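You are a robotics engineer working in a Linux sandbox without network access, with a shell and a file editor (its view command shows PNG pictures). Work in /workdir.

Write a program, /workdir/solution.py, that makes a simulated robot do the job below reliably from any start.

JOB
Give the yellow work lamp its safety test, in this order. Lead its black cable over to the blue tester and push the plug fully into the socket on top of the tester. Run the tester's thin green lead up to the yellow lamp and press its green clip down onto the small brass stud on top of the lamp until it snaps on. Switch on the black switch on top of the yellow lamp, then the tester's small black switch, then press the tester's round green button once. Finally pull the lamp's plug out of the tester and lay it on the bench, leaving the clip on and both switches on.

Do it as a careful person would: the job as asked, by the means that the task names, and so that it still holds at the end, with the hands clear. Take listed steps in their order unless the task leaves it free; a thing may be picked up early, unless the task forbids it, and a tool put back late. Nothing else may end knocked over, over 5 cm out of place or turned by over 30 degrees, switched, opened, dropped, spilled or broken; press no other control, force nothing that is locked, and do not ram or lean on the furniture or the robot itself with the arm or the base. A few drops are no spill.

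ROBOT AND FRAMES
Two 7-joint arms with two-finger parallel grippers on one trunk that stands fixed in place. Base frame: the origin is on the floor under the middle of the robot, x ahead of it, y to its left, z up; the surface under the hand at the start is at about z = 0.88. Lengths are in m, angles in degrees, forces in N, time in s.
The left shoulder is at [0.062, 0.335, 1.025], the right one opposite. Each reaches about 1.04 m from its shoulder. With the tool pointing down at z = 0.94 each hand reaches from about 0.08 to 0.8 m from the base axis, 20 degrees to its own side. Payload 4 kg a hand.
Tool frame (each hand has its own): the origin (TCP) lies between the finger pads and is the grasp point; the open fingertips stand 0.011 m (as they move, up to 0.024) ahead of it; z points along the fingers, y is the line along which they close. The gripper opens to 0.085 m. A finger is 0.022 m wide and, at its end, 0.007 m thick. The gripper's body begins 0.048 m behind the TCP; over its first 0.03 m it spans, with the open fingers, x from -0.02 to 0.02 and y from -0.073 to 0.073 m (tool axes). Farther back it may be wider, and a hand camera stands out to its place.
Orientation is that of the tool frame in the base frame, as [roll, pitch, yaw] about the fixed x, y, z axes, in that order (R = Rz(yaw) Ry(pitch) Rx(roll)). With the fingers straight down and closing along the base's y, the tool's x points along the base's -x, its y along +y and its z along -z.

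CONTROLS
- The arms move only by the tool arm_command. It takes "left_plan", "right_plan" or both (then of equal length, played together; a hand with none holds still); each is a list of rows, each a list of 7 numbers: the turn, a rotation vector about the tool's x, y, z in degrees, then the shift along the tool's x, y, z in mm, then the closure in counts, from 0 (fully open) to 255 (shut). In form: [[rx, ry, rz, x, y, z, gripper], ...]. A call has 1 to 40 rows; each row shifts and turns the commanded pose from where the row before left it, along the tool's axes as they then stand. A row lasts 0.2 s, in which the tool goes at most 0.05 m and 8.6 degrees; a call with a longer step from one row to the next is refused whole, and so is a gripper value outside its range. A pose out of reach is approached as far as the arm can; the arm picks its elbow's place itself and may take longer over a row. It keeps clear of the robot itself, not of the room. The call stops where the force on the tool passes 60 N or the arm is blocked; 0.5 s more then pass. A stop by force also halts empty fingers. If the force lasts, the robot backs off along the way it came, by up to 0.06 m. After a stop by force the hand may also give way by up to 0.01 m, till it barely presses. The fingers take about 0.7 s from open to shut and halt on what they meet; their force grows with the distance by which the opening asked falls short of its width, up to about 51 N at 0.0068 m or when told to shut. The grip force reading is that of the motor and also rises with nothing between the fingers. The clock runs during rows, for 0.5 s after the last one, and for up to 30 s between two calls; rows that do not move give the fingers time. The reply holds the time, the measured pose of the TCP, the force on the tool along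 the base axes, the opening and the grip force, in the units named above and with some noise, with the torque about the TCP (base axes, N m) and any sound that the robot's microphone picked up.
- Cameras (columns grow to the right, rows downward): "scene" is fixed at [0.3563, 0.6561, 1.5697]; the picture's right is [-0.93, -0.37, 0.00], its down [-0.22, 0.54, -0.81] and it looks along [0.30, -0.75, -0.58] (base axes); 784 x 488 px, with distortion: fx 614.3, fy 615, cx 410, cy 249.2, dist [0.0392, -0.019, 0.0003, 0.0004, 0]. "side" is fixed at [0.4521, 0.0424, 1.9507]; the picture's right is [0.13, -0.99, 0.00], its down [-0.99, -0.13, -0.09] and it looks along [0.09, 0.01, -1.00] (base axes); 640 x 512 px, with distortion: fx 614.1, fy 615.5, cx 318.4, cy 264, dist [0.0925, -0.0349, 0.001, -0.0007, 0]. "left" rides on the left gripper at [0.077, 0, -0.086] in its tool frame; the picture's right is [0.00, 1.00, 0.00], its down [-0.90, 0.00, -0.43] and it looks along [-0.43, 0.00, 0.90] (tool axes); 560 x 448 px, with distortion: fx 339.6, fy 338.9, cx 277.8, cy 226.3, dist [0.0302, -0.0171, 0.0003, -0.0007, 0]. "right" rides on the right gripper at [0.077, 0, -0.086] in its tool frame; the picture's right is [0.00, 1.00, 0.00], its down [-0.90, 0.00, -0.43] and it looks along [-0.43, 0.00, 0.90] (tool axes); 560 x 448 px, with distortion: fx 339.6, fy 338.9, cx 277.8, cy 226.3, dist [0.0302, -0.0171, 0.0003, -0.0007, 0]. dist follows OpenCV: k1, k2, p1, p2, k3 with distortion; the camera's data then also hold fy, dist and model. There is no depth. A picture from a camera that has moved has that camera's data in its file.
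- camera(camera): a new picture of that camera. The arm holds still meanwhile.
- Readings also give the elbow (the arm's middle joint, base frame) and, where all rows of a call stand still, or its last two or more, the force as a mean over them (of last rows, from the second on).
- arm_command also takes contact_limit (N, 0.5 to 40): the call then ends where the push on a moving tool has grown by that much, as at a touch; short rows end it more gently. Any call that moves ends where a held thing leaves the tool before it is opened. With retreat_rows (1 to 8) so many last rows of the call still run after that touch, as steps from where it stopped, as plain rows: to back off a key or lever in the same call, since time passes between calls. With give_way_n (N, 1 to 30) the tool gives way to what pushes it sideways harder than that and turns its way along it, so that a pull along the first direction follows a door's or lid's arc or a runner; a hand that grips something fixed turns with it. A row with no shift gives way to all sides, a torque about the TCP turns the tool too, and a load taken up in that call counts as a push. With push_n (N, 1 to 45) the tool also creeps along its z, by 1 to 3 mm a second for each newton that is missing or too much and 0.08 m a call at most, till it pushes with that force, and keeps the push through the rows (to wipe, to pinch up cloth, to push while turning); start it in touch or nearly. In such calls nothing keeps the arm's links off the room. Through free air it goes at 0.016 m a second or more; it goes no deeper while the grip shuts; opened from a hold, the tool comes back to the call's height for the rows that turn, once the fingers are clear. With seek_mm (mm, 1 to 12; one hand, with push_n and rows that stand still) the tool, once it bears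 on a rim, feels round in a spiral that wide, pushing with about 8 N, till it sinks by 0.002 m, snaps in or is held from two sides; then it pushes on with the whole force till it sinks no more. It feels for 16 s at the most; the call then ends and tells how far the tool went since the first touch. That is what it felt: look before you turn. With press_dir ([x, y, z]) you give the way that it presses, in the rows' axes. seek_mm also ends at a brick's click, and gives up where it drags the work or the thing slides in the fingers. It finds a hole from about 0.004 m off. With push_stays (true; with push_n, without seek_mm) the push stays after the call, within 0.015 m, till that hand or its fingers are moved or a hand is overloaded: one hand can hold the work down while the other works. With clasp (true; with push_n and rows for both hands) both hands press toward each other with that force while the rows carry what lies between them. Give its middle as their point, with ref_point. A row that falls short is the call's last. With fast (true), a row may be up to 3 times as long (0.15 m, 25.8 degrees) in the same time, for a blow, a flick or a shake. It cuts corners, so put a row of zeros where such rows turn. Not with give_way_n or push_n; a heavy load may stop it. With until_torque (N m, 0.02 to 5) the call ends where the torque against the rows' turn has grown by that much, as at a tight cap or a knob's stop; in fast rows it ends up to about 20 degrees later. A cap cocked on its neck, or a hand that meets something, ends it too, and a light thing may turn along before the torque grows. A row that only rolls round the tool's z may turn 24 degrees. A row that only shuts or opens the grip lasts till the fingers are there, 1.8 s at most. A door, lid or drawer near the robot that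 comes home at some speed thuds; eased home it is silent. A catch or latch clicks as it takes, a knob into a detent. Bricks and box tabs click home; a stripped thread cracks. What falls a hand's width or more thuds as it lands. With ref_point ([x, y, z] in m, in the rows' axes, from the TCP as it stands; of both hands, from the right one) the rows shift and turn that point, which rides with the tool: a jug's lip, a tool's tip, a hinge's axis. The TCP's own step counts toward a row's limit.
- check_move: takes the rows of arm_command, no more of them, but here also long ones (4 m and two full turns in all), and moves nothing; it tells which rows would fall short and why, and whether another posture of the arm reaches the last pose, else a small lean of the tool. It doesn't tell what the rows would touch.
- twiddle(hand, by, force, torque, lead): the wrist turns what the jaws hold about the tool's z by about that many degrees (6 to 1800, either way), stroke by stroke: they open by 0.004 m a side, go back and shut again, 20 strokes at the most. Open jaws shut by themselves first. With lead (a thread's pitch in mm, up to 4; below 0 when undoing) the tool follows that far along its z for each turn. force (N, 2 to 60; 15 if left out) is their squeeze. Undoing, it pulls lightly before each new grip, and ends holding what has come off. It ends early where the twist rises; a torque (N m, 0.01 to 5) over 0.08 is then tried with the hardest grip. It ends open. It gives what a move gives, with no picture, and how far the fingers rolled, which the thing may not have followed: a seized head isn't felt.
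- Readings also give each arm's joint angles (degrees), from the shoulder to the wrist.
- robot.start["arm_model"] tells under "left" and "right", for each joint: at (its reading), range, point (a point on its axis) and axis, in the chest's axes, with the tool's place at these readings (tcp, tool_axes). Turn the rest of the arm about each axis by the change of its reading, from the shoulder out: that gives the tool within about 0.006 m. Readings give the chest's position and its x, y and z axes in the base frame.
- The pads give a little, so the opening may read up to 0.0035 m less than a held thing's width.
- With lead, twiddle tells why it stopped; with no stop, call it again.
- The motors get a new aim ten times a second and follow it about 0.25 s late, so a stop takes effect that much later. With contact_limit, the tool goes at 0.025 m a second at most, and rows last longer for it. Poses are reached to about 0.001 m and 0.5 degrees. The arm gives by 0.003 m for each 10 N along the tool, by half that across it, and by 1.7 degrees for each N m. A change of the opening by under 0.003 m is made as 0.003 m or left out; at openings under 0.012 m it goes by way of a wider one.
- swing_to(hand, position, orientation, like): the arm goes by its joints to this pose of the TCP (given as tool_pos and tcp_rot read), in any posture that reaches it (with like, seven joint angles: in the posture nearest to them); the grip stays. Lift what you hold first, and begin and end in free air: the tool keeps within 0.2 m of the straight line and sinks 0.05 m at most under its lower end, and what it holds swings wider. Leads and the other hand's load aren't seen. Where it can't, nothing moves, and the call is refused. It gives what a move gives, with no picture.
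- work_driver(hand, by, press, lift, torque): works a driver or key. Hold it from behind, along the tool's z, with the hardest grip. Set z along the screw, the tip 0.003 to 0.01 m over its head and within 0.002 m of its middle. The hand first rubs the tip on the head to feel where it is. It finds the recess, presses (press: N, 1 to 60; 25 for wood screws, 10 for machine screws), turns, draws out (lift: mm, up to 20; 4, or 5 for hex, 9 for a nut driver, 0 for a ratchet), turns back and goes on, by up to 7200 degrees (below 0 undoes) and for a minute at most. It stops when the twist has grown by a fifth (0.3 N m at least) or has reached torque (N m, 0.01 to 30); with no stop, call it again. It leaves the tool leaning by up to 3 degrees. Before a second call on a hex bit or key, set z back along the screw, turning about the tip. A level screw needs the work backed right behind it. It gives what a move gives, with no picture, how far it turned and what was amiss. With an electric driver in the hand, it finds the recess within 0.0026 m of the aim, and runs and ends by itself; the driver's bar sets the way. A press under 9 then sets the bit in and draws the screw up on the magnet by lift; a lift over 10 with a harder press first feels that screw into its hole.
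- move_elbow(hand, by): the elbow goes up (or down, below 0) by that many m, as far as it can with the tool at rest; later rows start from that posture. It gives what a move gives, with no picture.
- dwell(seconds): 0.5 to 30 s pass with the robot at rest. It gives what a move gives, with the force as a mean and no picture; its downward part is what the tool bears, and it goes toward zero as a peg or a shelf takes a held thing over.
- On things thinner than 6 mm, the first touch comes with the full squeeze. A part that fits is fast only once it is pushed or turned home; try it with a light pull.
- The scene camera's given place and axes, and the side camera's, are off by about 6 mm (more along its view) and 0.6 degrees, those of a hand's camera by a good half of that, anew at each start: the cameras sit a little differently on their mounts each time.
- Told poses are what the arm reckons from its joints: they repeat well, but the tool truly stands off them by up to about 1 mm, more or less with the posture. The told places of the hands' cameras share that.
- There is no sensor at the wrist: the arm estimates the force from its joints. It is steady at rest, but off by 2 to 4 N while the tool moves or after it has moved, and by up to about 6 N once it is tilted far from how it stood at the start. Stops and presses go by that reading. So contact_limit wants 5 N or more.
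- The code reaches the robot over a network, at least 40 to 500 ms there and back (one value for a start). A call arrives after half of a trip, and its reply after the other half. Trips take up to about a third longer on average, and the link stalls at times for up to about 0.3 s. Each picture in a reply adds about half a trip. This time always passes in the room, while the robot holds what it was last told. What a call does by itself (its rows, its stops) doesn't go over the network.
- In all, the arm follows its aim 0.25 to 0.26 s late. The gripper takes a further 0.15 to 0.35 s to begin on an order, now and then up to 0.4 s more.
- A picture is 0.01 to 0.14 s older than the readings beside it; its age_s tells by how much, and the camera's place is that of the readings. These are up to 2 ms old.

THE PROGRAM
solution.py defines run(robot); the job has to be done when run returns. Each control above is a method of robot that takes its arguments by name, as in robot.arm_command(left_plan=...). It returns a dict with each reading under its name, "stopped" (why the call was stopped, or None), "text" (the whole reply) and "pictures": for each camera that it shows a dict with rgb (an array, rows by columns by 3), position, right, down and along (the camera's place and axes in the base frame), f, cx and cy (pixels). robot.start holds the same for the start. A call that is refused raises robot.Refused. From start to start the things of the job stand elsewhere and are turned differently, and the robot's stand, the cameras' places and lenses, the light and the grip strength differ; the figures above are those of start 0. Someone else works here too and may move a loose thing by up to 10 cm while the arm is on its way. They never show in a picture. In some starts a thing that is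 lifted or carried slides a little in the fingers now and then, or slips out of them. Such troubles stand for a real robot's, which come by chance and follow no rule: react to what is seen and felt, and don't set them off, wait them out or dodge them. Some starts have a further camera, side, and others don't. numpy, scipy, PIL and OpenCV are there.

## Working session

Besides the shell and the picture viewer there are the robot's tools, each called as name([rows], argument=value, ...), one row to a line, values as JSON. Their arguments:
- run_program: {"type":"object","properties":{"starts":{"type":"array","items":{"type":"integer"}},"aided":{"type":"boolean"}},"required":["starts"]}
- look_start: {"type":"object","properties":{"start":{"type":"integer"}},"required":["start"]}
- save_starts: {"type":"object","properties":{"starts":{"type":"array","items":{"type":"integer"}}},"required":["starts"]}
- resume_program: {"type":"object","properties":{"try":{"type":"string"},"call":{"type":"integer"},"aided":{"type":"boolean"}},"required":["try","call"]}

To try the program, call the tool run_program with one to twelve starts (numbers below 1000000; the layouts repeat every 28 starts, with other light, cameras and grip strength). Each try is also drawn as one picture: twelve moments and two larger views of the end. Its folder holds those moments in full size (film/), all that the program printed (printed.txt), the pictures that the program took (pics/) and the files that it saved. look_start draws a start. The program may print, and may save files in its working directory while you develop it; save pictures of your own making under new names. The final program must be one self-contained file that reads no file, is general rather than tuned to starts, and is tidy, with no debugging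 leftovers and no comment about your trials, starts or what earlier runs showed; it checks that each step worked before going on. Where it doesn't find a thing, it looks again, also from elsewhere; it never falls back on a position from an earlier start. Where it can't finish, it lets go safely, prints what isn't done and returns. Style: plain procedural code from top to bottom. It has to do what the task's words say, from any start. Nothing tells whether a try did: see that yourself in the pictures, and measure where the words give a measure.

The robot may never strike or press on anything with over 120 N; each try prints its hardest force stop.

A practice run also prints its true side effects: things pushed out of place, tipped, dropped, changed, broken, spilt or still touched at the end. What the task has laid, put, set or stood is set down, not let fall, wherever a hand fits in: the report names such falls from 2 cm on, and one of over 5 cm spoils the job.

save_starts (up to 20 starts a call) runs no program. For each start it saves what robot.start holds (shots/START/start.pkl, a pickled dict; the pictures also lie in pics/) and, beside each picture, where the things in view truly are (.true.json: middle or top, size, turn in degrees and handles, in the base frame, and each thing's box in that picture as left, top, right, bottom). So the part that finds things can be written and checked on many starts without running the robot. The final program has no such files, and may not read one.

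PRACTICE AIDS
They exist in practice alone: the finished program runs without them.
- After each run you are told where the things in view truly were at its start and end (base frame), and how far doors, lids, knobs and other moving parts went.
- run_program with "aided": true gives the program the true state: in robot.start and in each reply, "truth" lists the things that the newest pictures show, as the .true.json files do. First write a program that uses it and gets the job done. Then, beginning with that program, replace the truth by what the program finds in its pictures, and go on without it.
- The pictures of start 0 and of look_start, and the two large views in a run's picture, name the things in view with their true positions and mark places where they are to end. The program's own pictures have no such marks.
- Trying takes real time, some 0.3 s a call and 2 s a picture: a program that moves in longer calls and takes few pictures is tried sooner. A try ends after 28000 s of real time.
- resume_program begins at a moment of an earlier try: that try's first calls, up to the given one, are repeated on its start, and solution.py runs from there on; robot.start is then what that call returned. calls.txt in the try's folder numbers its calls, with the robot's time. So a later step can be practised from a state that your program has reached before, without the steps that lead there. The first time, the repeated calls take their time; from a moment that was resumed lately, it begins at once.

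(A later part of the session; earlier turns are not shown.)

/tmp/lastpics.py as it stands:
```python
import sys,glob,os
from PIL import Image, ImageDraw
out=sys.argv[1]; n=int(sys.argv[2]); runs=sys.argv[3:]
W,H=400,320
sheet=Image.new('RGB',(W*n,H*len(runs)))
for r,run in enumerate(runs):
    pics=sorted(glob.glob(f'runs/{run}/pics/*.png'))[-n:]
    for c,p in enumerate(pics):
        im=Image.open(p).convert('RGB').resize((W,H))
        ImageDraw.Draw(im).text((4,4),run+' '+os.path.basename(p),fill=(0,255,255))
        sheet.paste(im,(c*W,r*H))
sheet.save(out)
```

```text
truly, at the start (base frame, m): yellow task lamp plug middle [0.792, -0.186, 0.9], turned -58.0 degrees; test outlet on top of the appliance tester middle [0.6, -0.245, 0.958], turned 90.0 degrees; yellow task lamp middle [0.555, 0.208, 0.967], turned 13.0 degrees; yellow task lamp switch middle [0.556, 0.203, 1.06], turned to -0.0 degrees (shut 0.0, open 60.0); appliance tester power switch middle [0.565, -0.085, 0.95], turned to -0.0 degrees (shut 0.0, open 60.0); appliance tester test button middle [0.57, -0.14, 0.944], slid to -0.0 (shut 0.0, open 0.004); voltage pen switch middle [0.417, -0.383, 0.908], turned to -0.0 degrees (shut 0.0, open 60.0); voltage pen middle [0.407, -0.435, 0.891], turned 170.0 degrees; red task lamp switch middle [0.645, 0.38, 1.06], turned to -0.0 degrees (shut 0.0, open 60.0); red task lamp middle [0.65, 0.38, 0.967], turned -90.0 degrees; earth test lead middle [0.459, -0.084, 0.883]; green earth clip middle [0.52, 0.07, 0.897], turned -90.0 degrees; white flex offcut middle [0.382, -0.025, 0.883]; electrician bench second drawer middle [0.526, -0.362, 0.762], slid to 0.0 (shut 0.0, open 0.34); electrician bench first drawer middle [0.526, 0.159, 0.762], slid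 to 0.0 (shut 0.0, open 0.34)
truly, at the end (base frame, m): yellow task lamp plug middle [0.793, -0.148, 0.901], turned -50.0 degrees; test outlet on top of the appliance tester middle [0.6, -0.245, 0.958], turned 90.0 degrees; yellow task lamp middle [0.555, 0.208, 0.967], turned 13.0 degrees; yellow task lamp switch middle [0.554, 0.213, 1.06], turned to 60.0 degrees (shut 0.0, open 60.0); appliance tester power switch middle [0.575, -0.085, 0.95], turned to 59.8 degrees (shut 0.0, open 60.0); appliance tester test button middle [0.57, -0.14, 0.944], slid to -0.0 (shut 0.0, open 0.004); green earth clip middle [0.594, 0.217, 1.071], turned -11.0 degrees; red task lamp switch middle [0.645, 0.38, 1.06], turned to -0.0 degrees (shut 0.0, open 60.0); voltage pen switch middle [0.417, -0.383, 0.908], turned to -0.0 degrees (shut 0.0, open 60.0); red task lamp middle [0.65, 0.38, 0.967], turned -90.0 degrees; voltage pen middle [0.407, -0.435, 0.891], turned 170.0 degrees; cross screwdriver middle [0.753, -0.3, 1.465], turned -92.0 degrees; ceiling rose middle [0.76, 0.16, 1.467], turned -88.0 degrees; flat screwdriver middle [0.82, -0.3, 1.465], turned -92.0 degrees
truly, parts that move: yellow task lamp switch turns from 0 (shut) to 60 (open) degrees: -0 at the start, -0 to 60 on the way, 60 at the end; appliance tester power switch turns from 0 (shut) to 60 (open) degrees: -0 at the start, -0 to 60 on the way, 59.8 at the end; appliance tester test button slides from 0 (shut) to 4 (open) mm: -0 at the start, -0 to 3.4 on the way, -0 at the end; voltage pen switch turns from 0 (shut) to 60 (open) degrees: -0 at the start, -0 to -0 on the way, -0 at the end; red task lamp switch turns from 0 (shut) to 60 (open) degrees: -0 at the start, -0 to -0 on the way, -0 at the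 end; electrician bench second drawer slides from 0 (shut) to 340 (open) mm: 0 at the start, 0 to 0 on the way, 0 at the end; electrician bench first drawer slides from 0 (shut) to 340 (open) mm: 0 at the start, 0 to 0 on the way, 0 at the end
Done: find the tester and the lamp
Done: plug the lamp into the tester
Done: snap the clip onto the stud
Done: switch the lamp on
Done: switch the tester on
Done: press the test button
Done: unplug the lamp and lay the plug on the bench
Done: see that the clip and both switches are still on

start 443: the program ran to its end; ended at 333 s after 138 calls; force stops 0; side effects: none; picture: runs/050_start443/film.png
truly, at the start (base frame, m): yellow task lamp plug middle [0.782, -0.098, 0.902], turned -144.0 degrees; test outlet on top of the appliance tester middle [0.6, -0.195, 0.958], turned 90.0 degrees; yellow task lamp middle [0.477, 0.39, 0.967], turned 109.0 degrees; yellow task lamp switch middle [0.482, 0.392, 1.06], turned to -0.0 degrees (shut 0.0, open 60.0); appliance tester power switch middle [0.565, -0.035, 0.95], turned to -0.0 degrees (shut 0.0, open 60.0); appliance tester test button middle [0.57, -0.09, 0.944], slid to -0.0 (shut 0.0, open 0.004); voltage pen switch middle [0.417, -0.333, 0.908], turned to -0.0 degrees (shut 0.0, open 60.0); voltage pen middle [0.407, -0.385, 0.891], turned 170.0 degrees; earth test lead middle [0.459, -0.034, 0.883]; electrician bench second drawer middle [0.526, -0.312, 0.762], slid to 0.0 (shut 0.0, open 0.34); white flex offcut middle [0.382, 0.025, 0.883]; green earth clip middle [0.52, 0.12, 0.897], turned -90.0 degrees; heat gun lead middle [0.762, -0.528, 1.041]; yellow task lamp lead middle [0.523, 0.129, 0.89]
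truly, at the end (base frame, m): yellow task lamp plug middle [0.746, -0.055, 0.901], turned -106.0 degrees; test outlet on top of the appliance tester middle [0.6, -0.195, 0.958], turned 90.0 degrees; yellow task lamp middle [0.477, 0.39, 0.967], turned 109.0 degrees; yellow task lamp switch middle [0.472, 0.389, 1.06], turned to 59.9 degrees (shut 0.0, open 60.0); appliance tester power switch middle [0.575, -0.035, 0.95], turned to 60.0 degrees (shut 0.0, open 60.0); appliance tester test button middle [0.57, -0.09, 0.944], slid to -0.0 (shut 0.0, open 0.004); green earth clip middle [0.464, 0.428, 1.071], turned -51.0 degrees; heat gun dial middle [0.505, -0.6, 1.095], turned to 0.0 degrees (shut 0.0, open 120.0); red task lamp switch middle [0.645, 0.43, 1.06], turned to -0.0 degrees (shut 0.0, open 60.0); voltage pen switch middle [0.417, -0.333, 0.908], turned to -0.0 degrees (shut 0.0, open 60.0); voltage pen middle [0.407, -0.385, 0.891], turned 170.0 degrees; red task lamp middle [0.65, 0.43, 0.967], turned -90.0 degrees; ceiling rose middle [0.76, 0.31, 1.467], turned -89.0 degrees; cross screwdriver middle [0.753, -0.25, 1.465], turned -92.0 degrees; earth test lead middle [0.444, 0.167, 0.916]; ceiling rose middle [0.76, 0.21, 1.467], turned -88.0 degrees
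truly, parts that move: yellow task lamp switch turns from 0 (shut) to 60 (open) degrees: -0 at the start, -0 to 59.9 on the way, 59.9 at the end; appliance tester power switch turns from 0 (shut) to 60 (open) degrees: -0 at the start, -0 to 60 on the way, 60 at the end; appliance tester test button slides from 0 (shut) to 4 (open) mm: -0 at the start, -0 to 3.3 on the way, -0 at the end; voltage pen switch turns from 0 (shut) to 60 (open) degrees: -0 at the start, -0 to -0 on the way, -0 at the end; electrician bench second drawer slides from 0 (shut) to 340 (open) mm: 0 at the start, 0 to 0 on the way, 0 at the end; red task lamp switch turns from 0 (shut) to 60 (open) degrees: -0 at the start, -0 to -0 on the way, -0 at the end; electrician bench first drawer slides from 0 (shut) to 340 (open) mm: 0 at the start, 0 to 0 on the way, 0 at the end; heat gun dial turns from 0 (shut) to 120 (open) degrees: 0 at the start, 0 to 0 on the way, 0 at the end
Done: find the tester and the lamp
Done: plug the lamp into the tester
Done: snap the clip onto the stud
Done: switch the lamp on
Done: switch the tester on
Done: press the test button
Done: unplug the lamp and lay the plug on the bench
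Done: see that the clip and both switches are still on

start 447: the program ran to its end; ended at 337 s after 152 calls; force stops 0; side effects: none; picture: runs/050_start447/film.png
truly, at the start (base frame, m): yellow task lamp plug middle [0.865, 0.073, 0.902], turned 24.0 degrees; test outlet on top of the appliance tester middle [0.6, -0.195, 0.958], turned 90.0 degrees; yellow task lamp middle [0.498, 0.218, 0.967], turned 169.0 degrees; yellow task lamp switch middle [0.499, 0.223, 1.06], turned to -0.0 degrees (shut 0.0, open 60.0); appliance tester power switch middle [0.565, -0.035, 0.95], turned to -0.0 degrees (shut 0.0, open 60.0); appliance tester test button middle [0.57, -0.09, 0.944], slid to -0.0 (shut 0.0, open 0.004); voltage pen switch middle [0.417, -0.333, 0.908], turned to -0.0 degrees (shut 0.0, open 60.0); voltage pen middle [0.407, -0.385, 0.891], turned 170.0 degrees; heat gun dial middle [0.505, -0.6, 1.095], turned to 0.0 degrees (shut 0.0, open 120.0); earth test lead middle [0.459, -0.034, 0.883]; electrician bench second drawer middle [0.526, -0.312, 0.762], slid to 0.0 (shut 0.0, open 0.34); white flex offcut middle [0.382, 0.025, 0.883]; heat gun lead middle [0.762, -0.528, 1.041]; green earth clip middle [0.52, 0.12, 0.897], turned -90.0 degrees
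truly, at the end (base frame, m): yellow task lamp plug middle [0.766, 0.038, 0.901], turned 60.0 degrees; test outlet on top of the appliance tester middle [0.6, -0.195, 0.958], turned 90.0 degrees; yellow task lamp middle [0.498, 0.218, 0.967], turned 168.0 degrees; yellow task lamp switch middle [0.497, 0.213, 1.06], turned to 60.0 degrees (shut 0.0, open 60.0); appliance tester power switch middle [0.575, -0.035, 0.95], turned to 60.0 degrees (shut 0.0, open 60.0); appliance tester test button middle [0.57, -0.09, 0.944], slid to -0.0 (shut 0.0, open 0.004); green earth clip middle [0.459, 0.226, 1.071], turned -13.0 degrees; heat gun dial middle [0.505, -0.6, 1.095], turned to 0.0 degrees (shut 0.0, open 120.0); red task lamp switch middle [0.645, 0.43, 1.06], turned to -0.0 degrees (shut 0.0, open 60.0); voltage pen switch middle [0.417, -0.333, 0.908], turned to -0.0 degrees (shut 0.0, open 60.0); voltage pen middle [0.407, -0.385, 0.891], turned 170.0 degrees; red task lamp middle [0.65, 0.43, 0.967], turned -90.0 degrees; ceiling rose middle [0.76, 0.31, 1.467], turned -89.0 degrees; ceiling rose middle [0.76, 0.21, 1.467], turned -88.0 degrees; heat gun lead middle [0.762, -0.528, 1.041]
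truly, parts that move: yellow task lamp switch turns from 0 (shut) to 60 (open) degrees: -0 at the start, -0 to 60 on the way, 60 at the end; appliance tester power switch turns from 0 (shut) to 60 (open) degrees: -0 at the start, -0 to 60 on the way, 60 at the end; appliance tester test button slides from 0 (shut) to 4 (open) mm: -0 at the start, -0 to 2.8 on the way, -0 at the end; voltage pen switch turns from 0 (shut) to 60 (open) degrees: -0 at the start, -0 to -0 on the way, -0 at the end; heat gun dial turns from 0 (shut) to 120 (open) degrees: 0 at the start, 0 to 0 on the way, 0 at the end; electrician bench second drawer slides from 0 (shut) to 340 (open) mm: 0 at the start, 0 to 0 on the way, 0 at the end; red task lamp switch turns from 0 (shut) to 60 (open) degrees: -0 at the start, -0 to -0 on the way, -0 at the end; electrician bench first drawer slides from 0 (shut) to 340 (open) mm: 0 at the start, 0 to 0 on the way, 0 at the end
Done: find the tester and the lamp
Done: plug the lamp into the tester
Done: snap the clip onto the stud
Done: switch the lamp on
Done: switch the tester on
Done: press the test button
Done: unplug the lamp and lay the plug on the bench
Done: see that the clip and both switches are still on
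```

```bash
cd /workdir; md5sum solution.py runs/050_start426/solution.py; python3 /tmp/lastpics.py /tmp/a.png 4 050_start432 050_start439 050_start440 050_start436; for r in runs/050_*; do echo $r $(ls $r/pics | grep -c "scene.*png") $(ls $r/pics | grep -c png); done; cat /tmp/span.py
```

```text
ffa55f2e522ed0485b97d9b9c5d1579c  solution.py
ffa55f2e522ed0485b97d9b9c5d1579c  runs/050_start426/solution.py
runs/050_start420 2 41
runs/050_start426 2 41
runs/050_start430 2 41
runs/050_start432 3 66
runs/050_start434 2 42
runs/050_start436 3 64
runs/050_start438 3 57
runs/050_start439 4 80
runs/050_start440 3 61
runs/050_start443 2 41
runs/050_start445 2 42
runs/050_start447 2 44
import sys,glob,os
from PIL import Image, ImageDraw
out=sys.argv[1]; cells=[]
for spec in sys.argv[2:]:
    run,a,b=spec.split(':'); d='runs/'+run
    cams=[l.split() for l in open(d+'/calls.txt') if l[0].isdigit() and l.split()[3]=='camera']
    pics=[p for p in sorted(glob.glob(d+'/pics/*.png')) if not os.path.basename(p).startswith('000')]
    sel=[(float(c[1]),p) for c,p in zip(cams,pics) if float(a)<=float(c[1])<=float(b)]
    surveys=[t for t,p in sel if 'scene' in p]
    cells+=[(run[-3:],t,p) for t,p in sel if 'scene' in p or not any(0<=t-s<16 for s in surveys)]
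W,H,C=200,160,8
sheet=Image.new('RGB',(W*C,H*-(-len(cells)//C)))
for i,(r,t,p) in enumerate(cells):
    im=Image.open(p).convert('RGB').resize((W,H),Image.LANCZOS); D=ImageDraw.Draw(im); D.rectangle((0,0,92,12),fill=0); D.text((2,0),f'{r} {t:.0f}s {os.path.basename(p)[4:-4]}',fill=(0,255,255))
    sheet.paste(im,(i%C*W,i//C*H))
sheet.save(out); print(len(cells))
```

View /workdir/runs/050_start432/film.png

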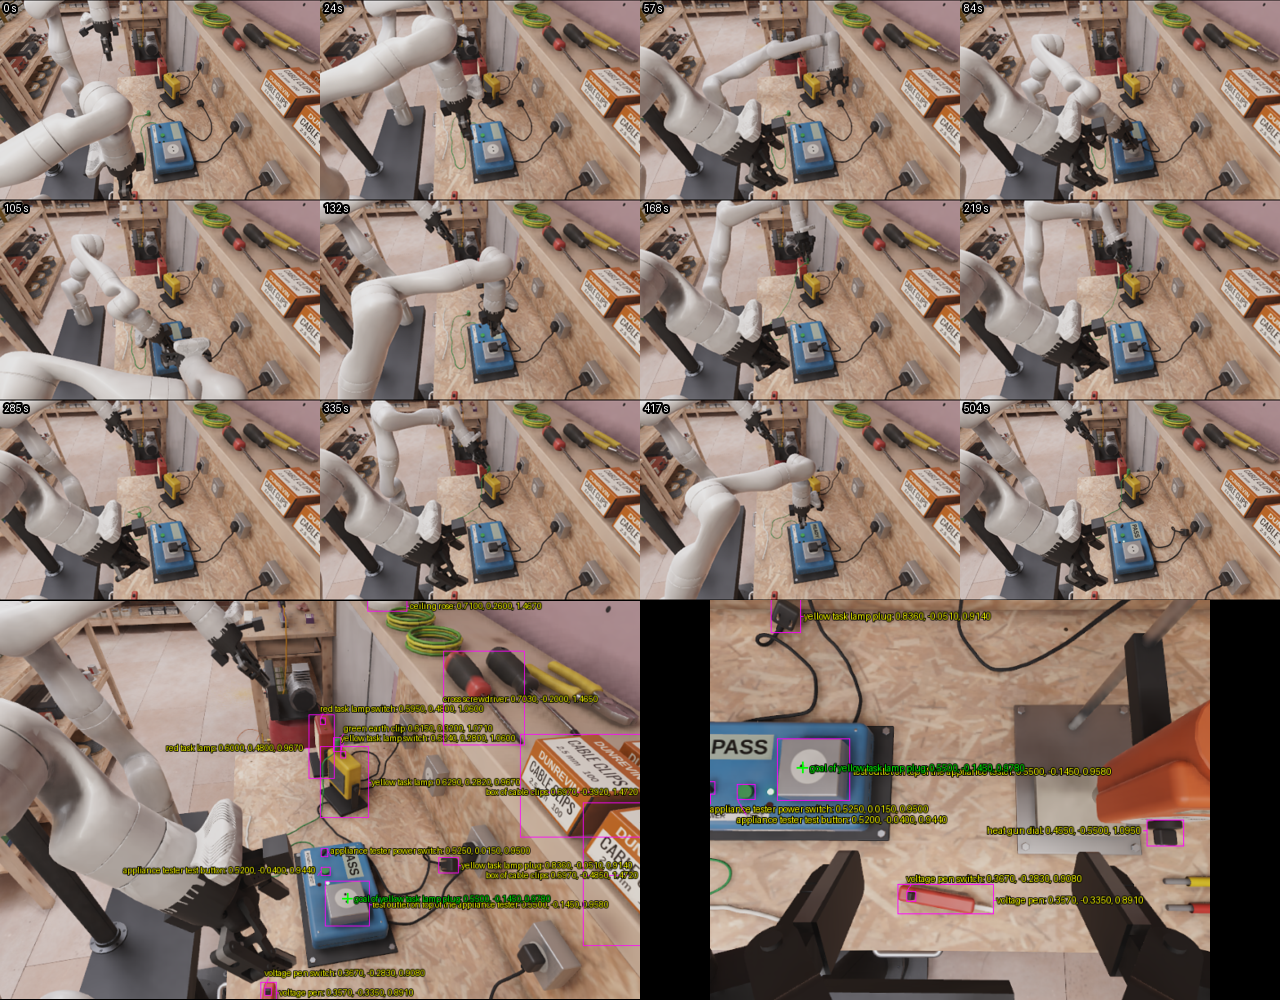

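View /tmp/a.png

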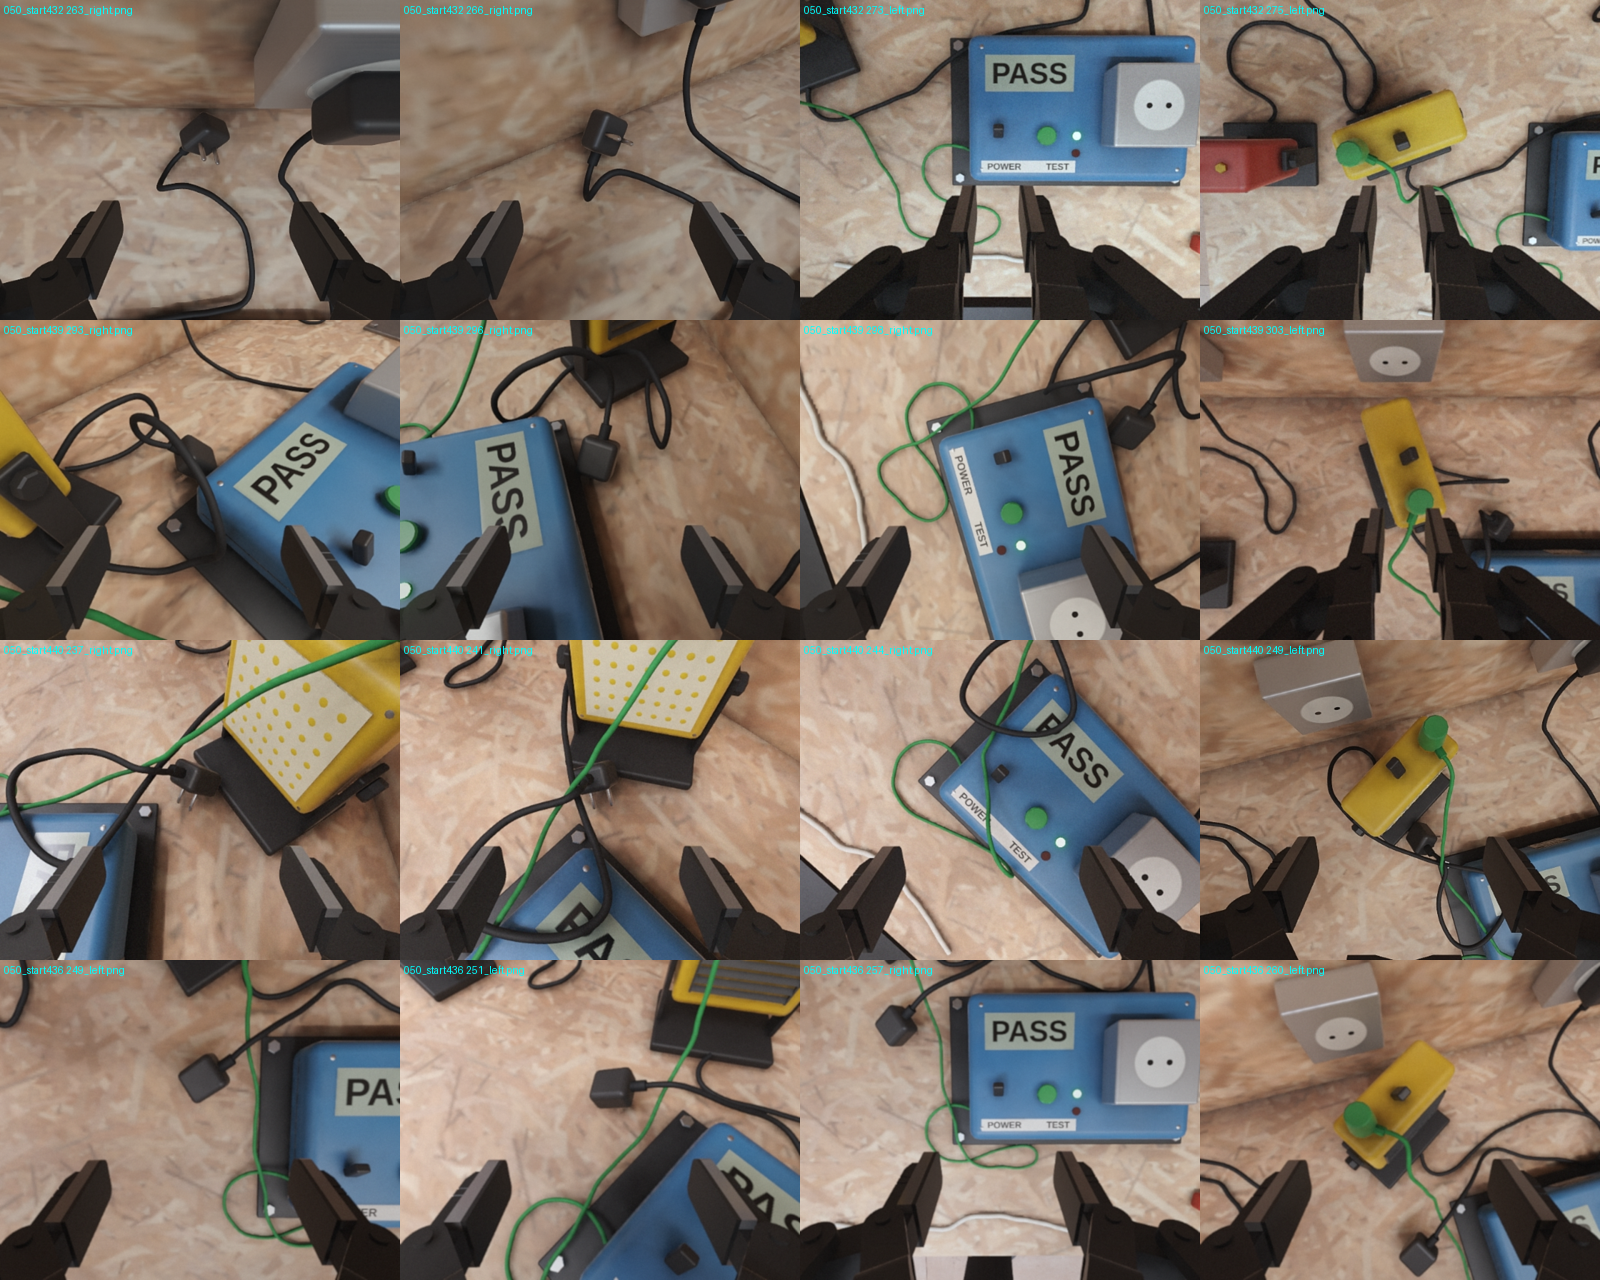

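```bash
cd /workdir; python3 /tmp/span.py /tmp/b.png 050_start432:45:510
```

```text
42
```

View /tmp/b.png

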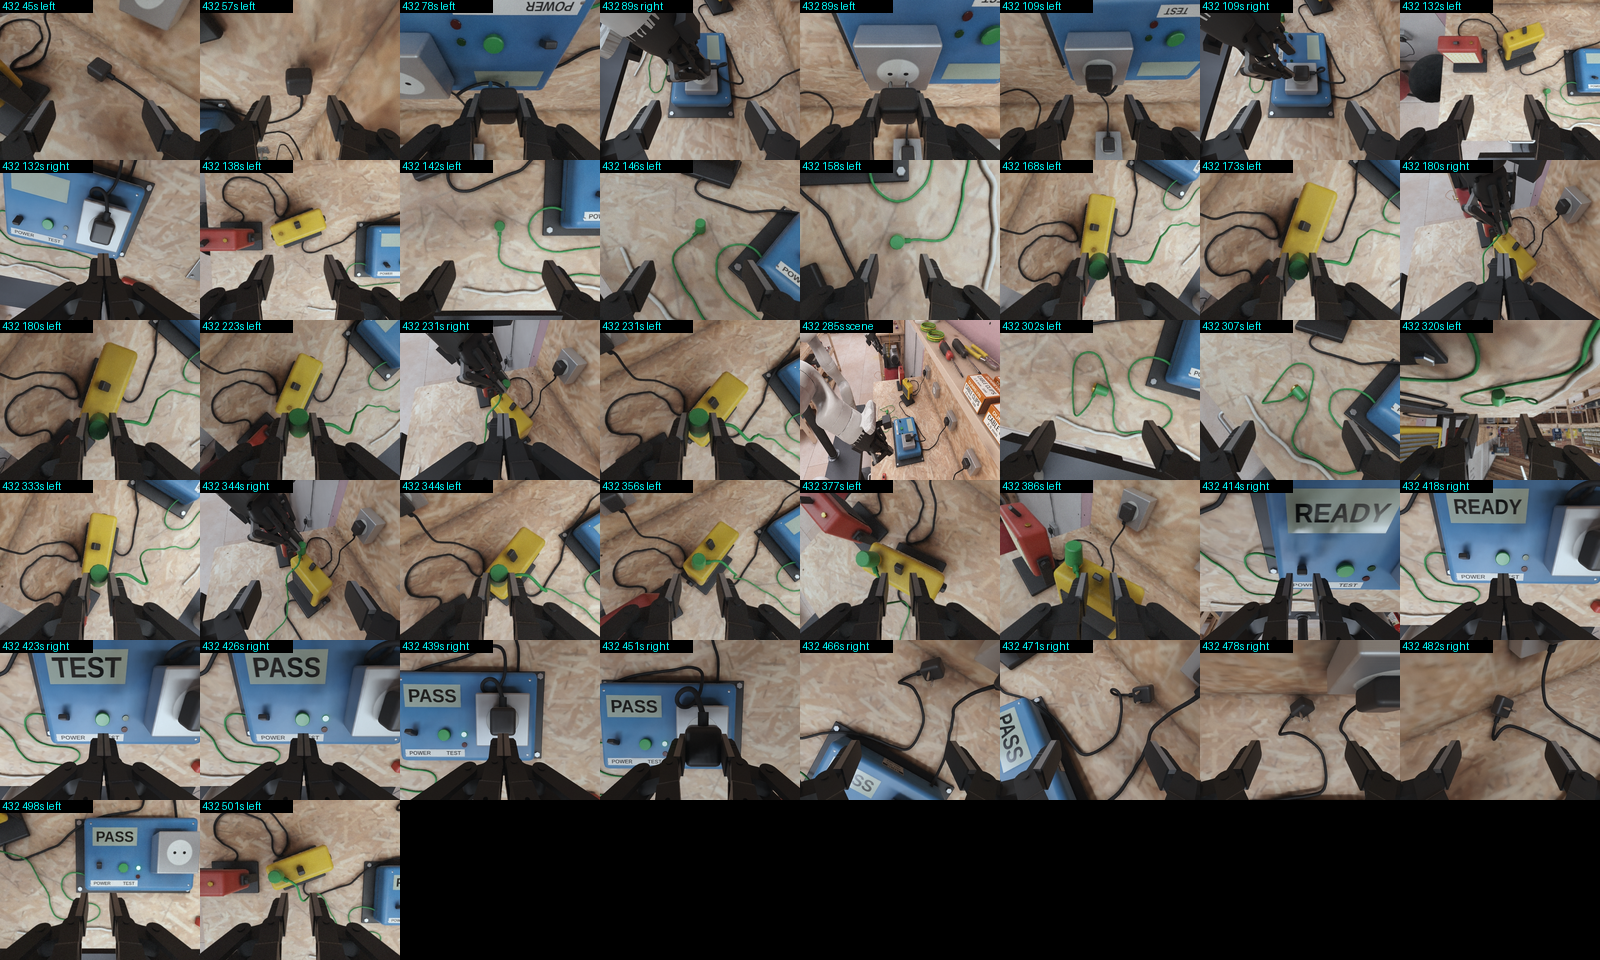

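```bash
cd /workdir; python3 /tmp/span.py /tmp/c.png 050_start439:45:660; python3 /tmp/span.py /tmp/d.png 050_start440:45:660;  python3 /tmp/span.py /tmp/e.png 050_start436:45:660; python3 /tmp/span.py /tmp/f.png 050_start438:30:660
```

```text
48
37
39
34
```

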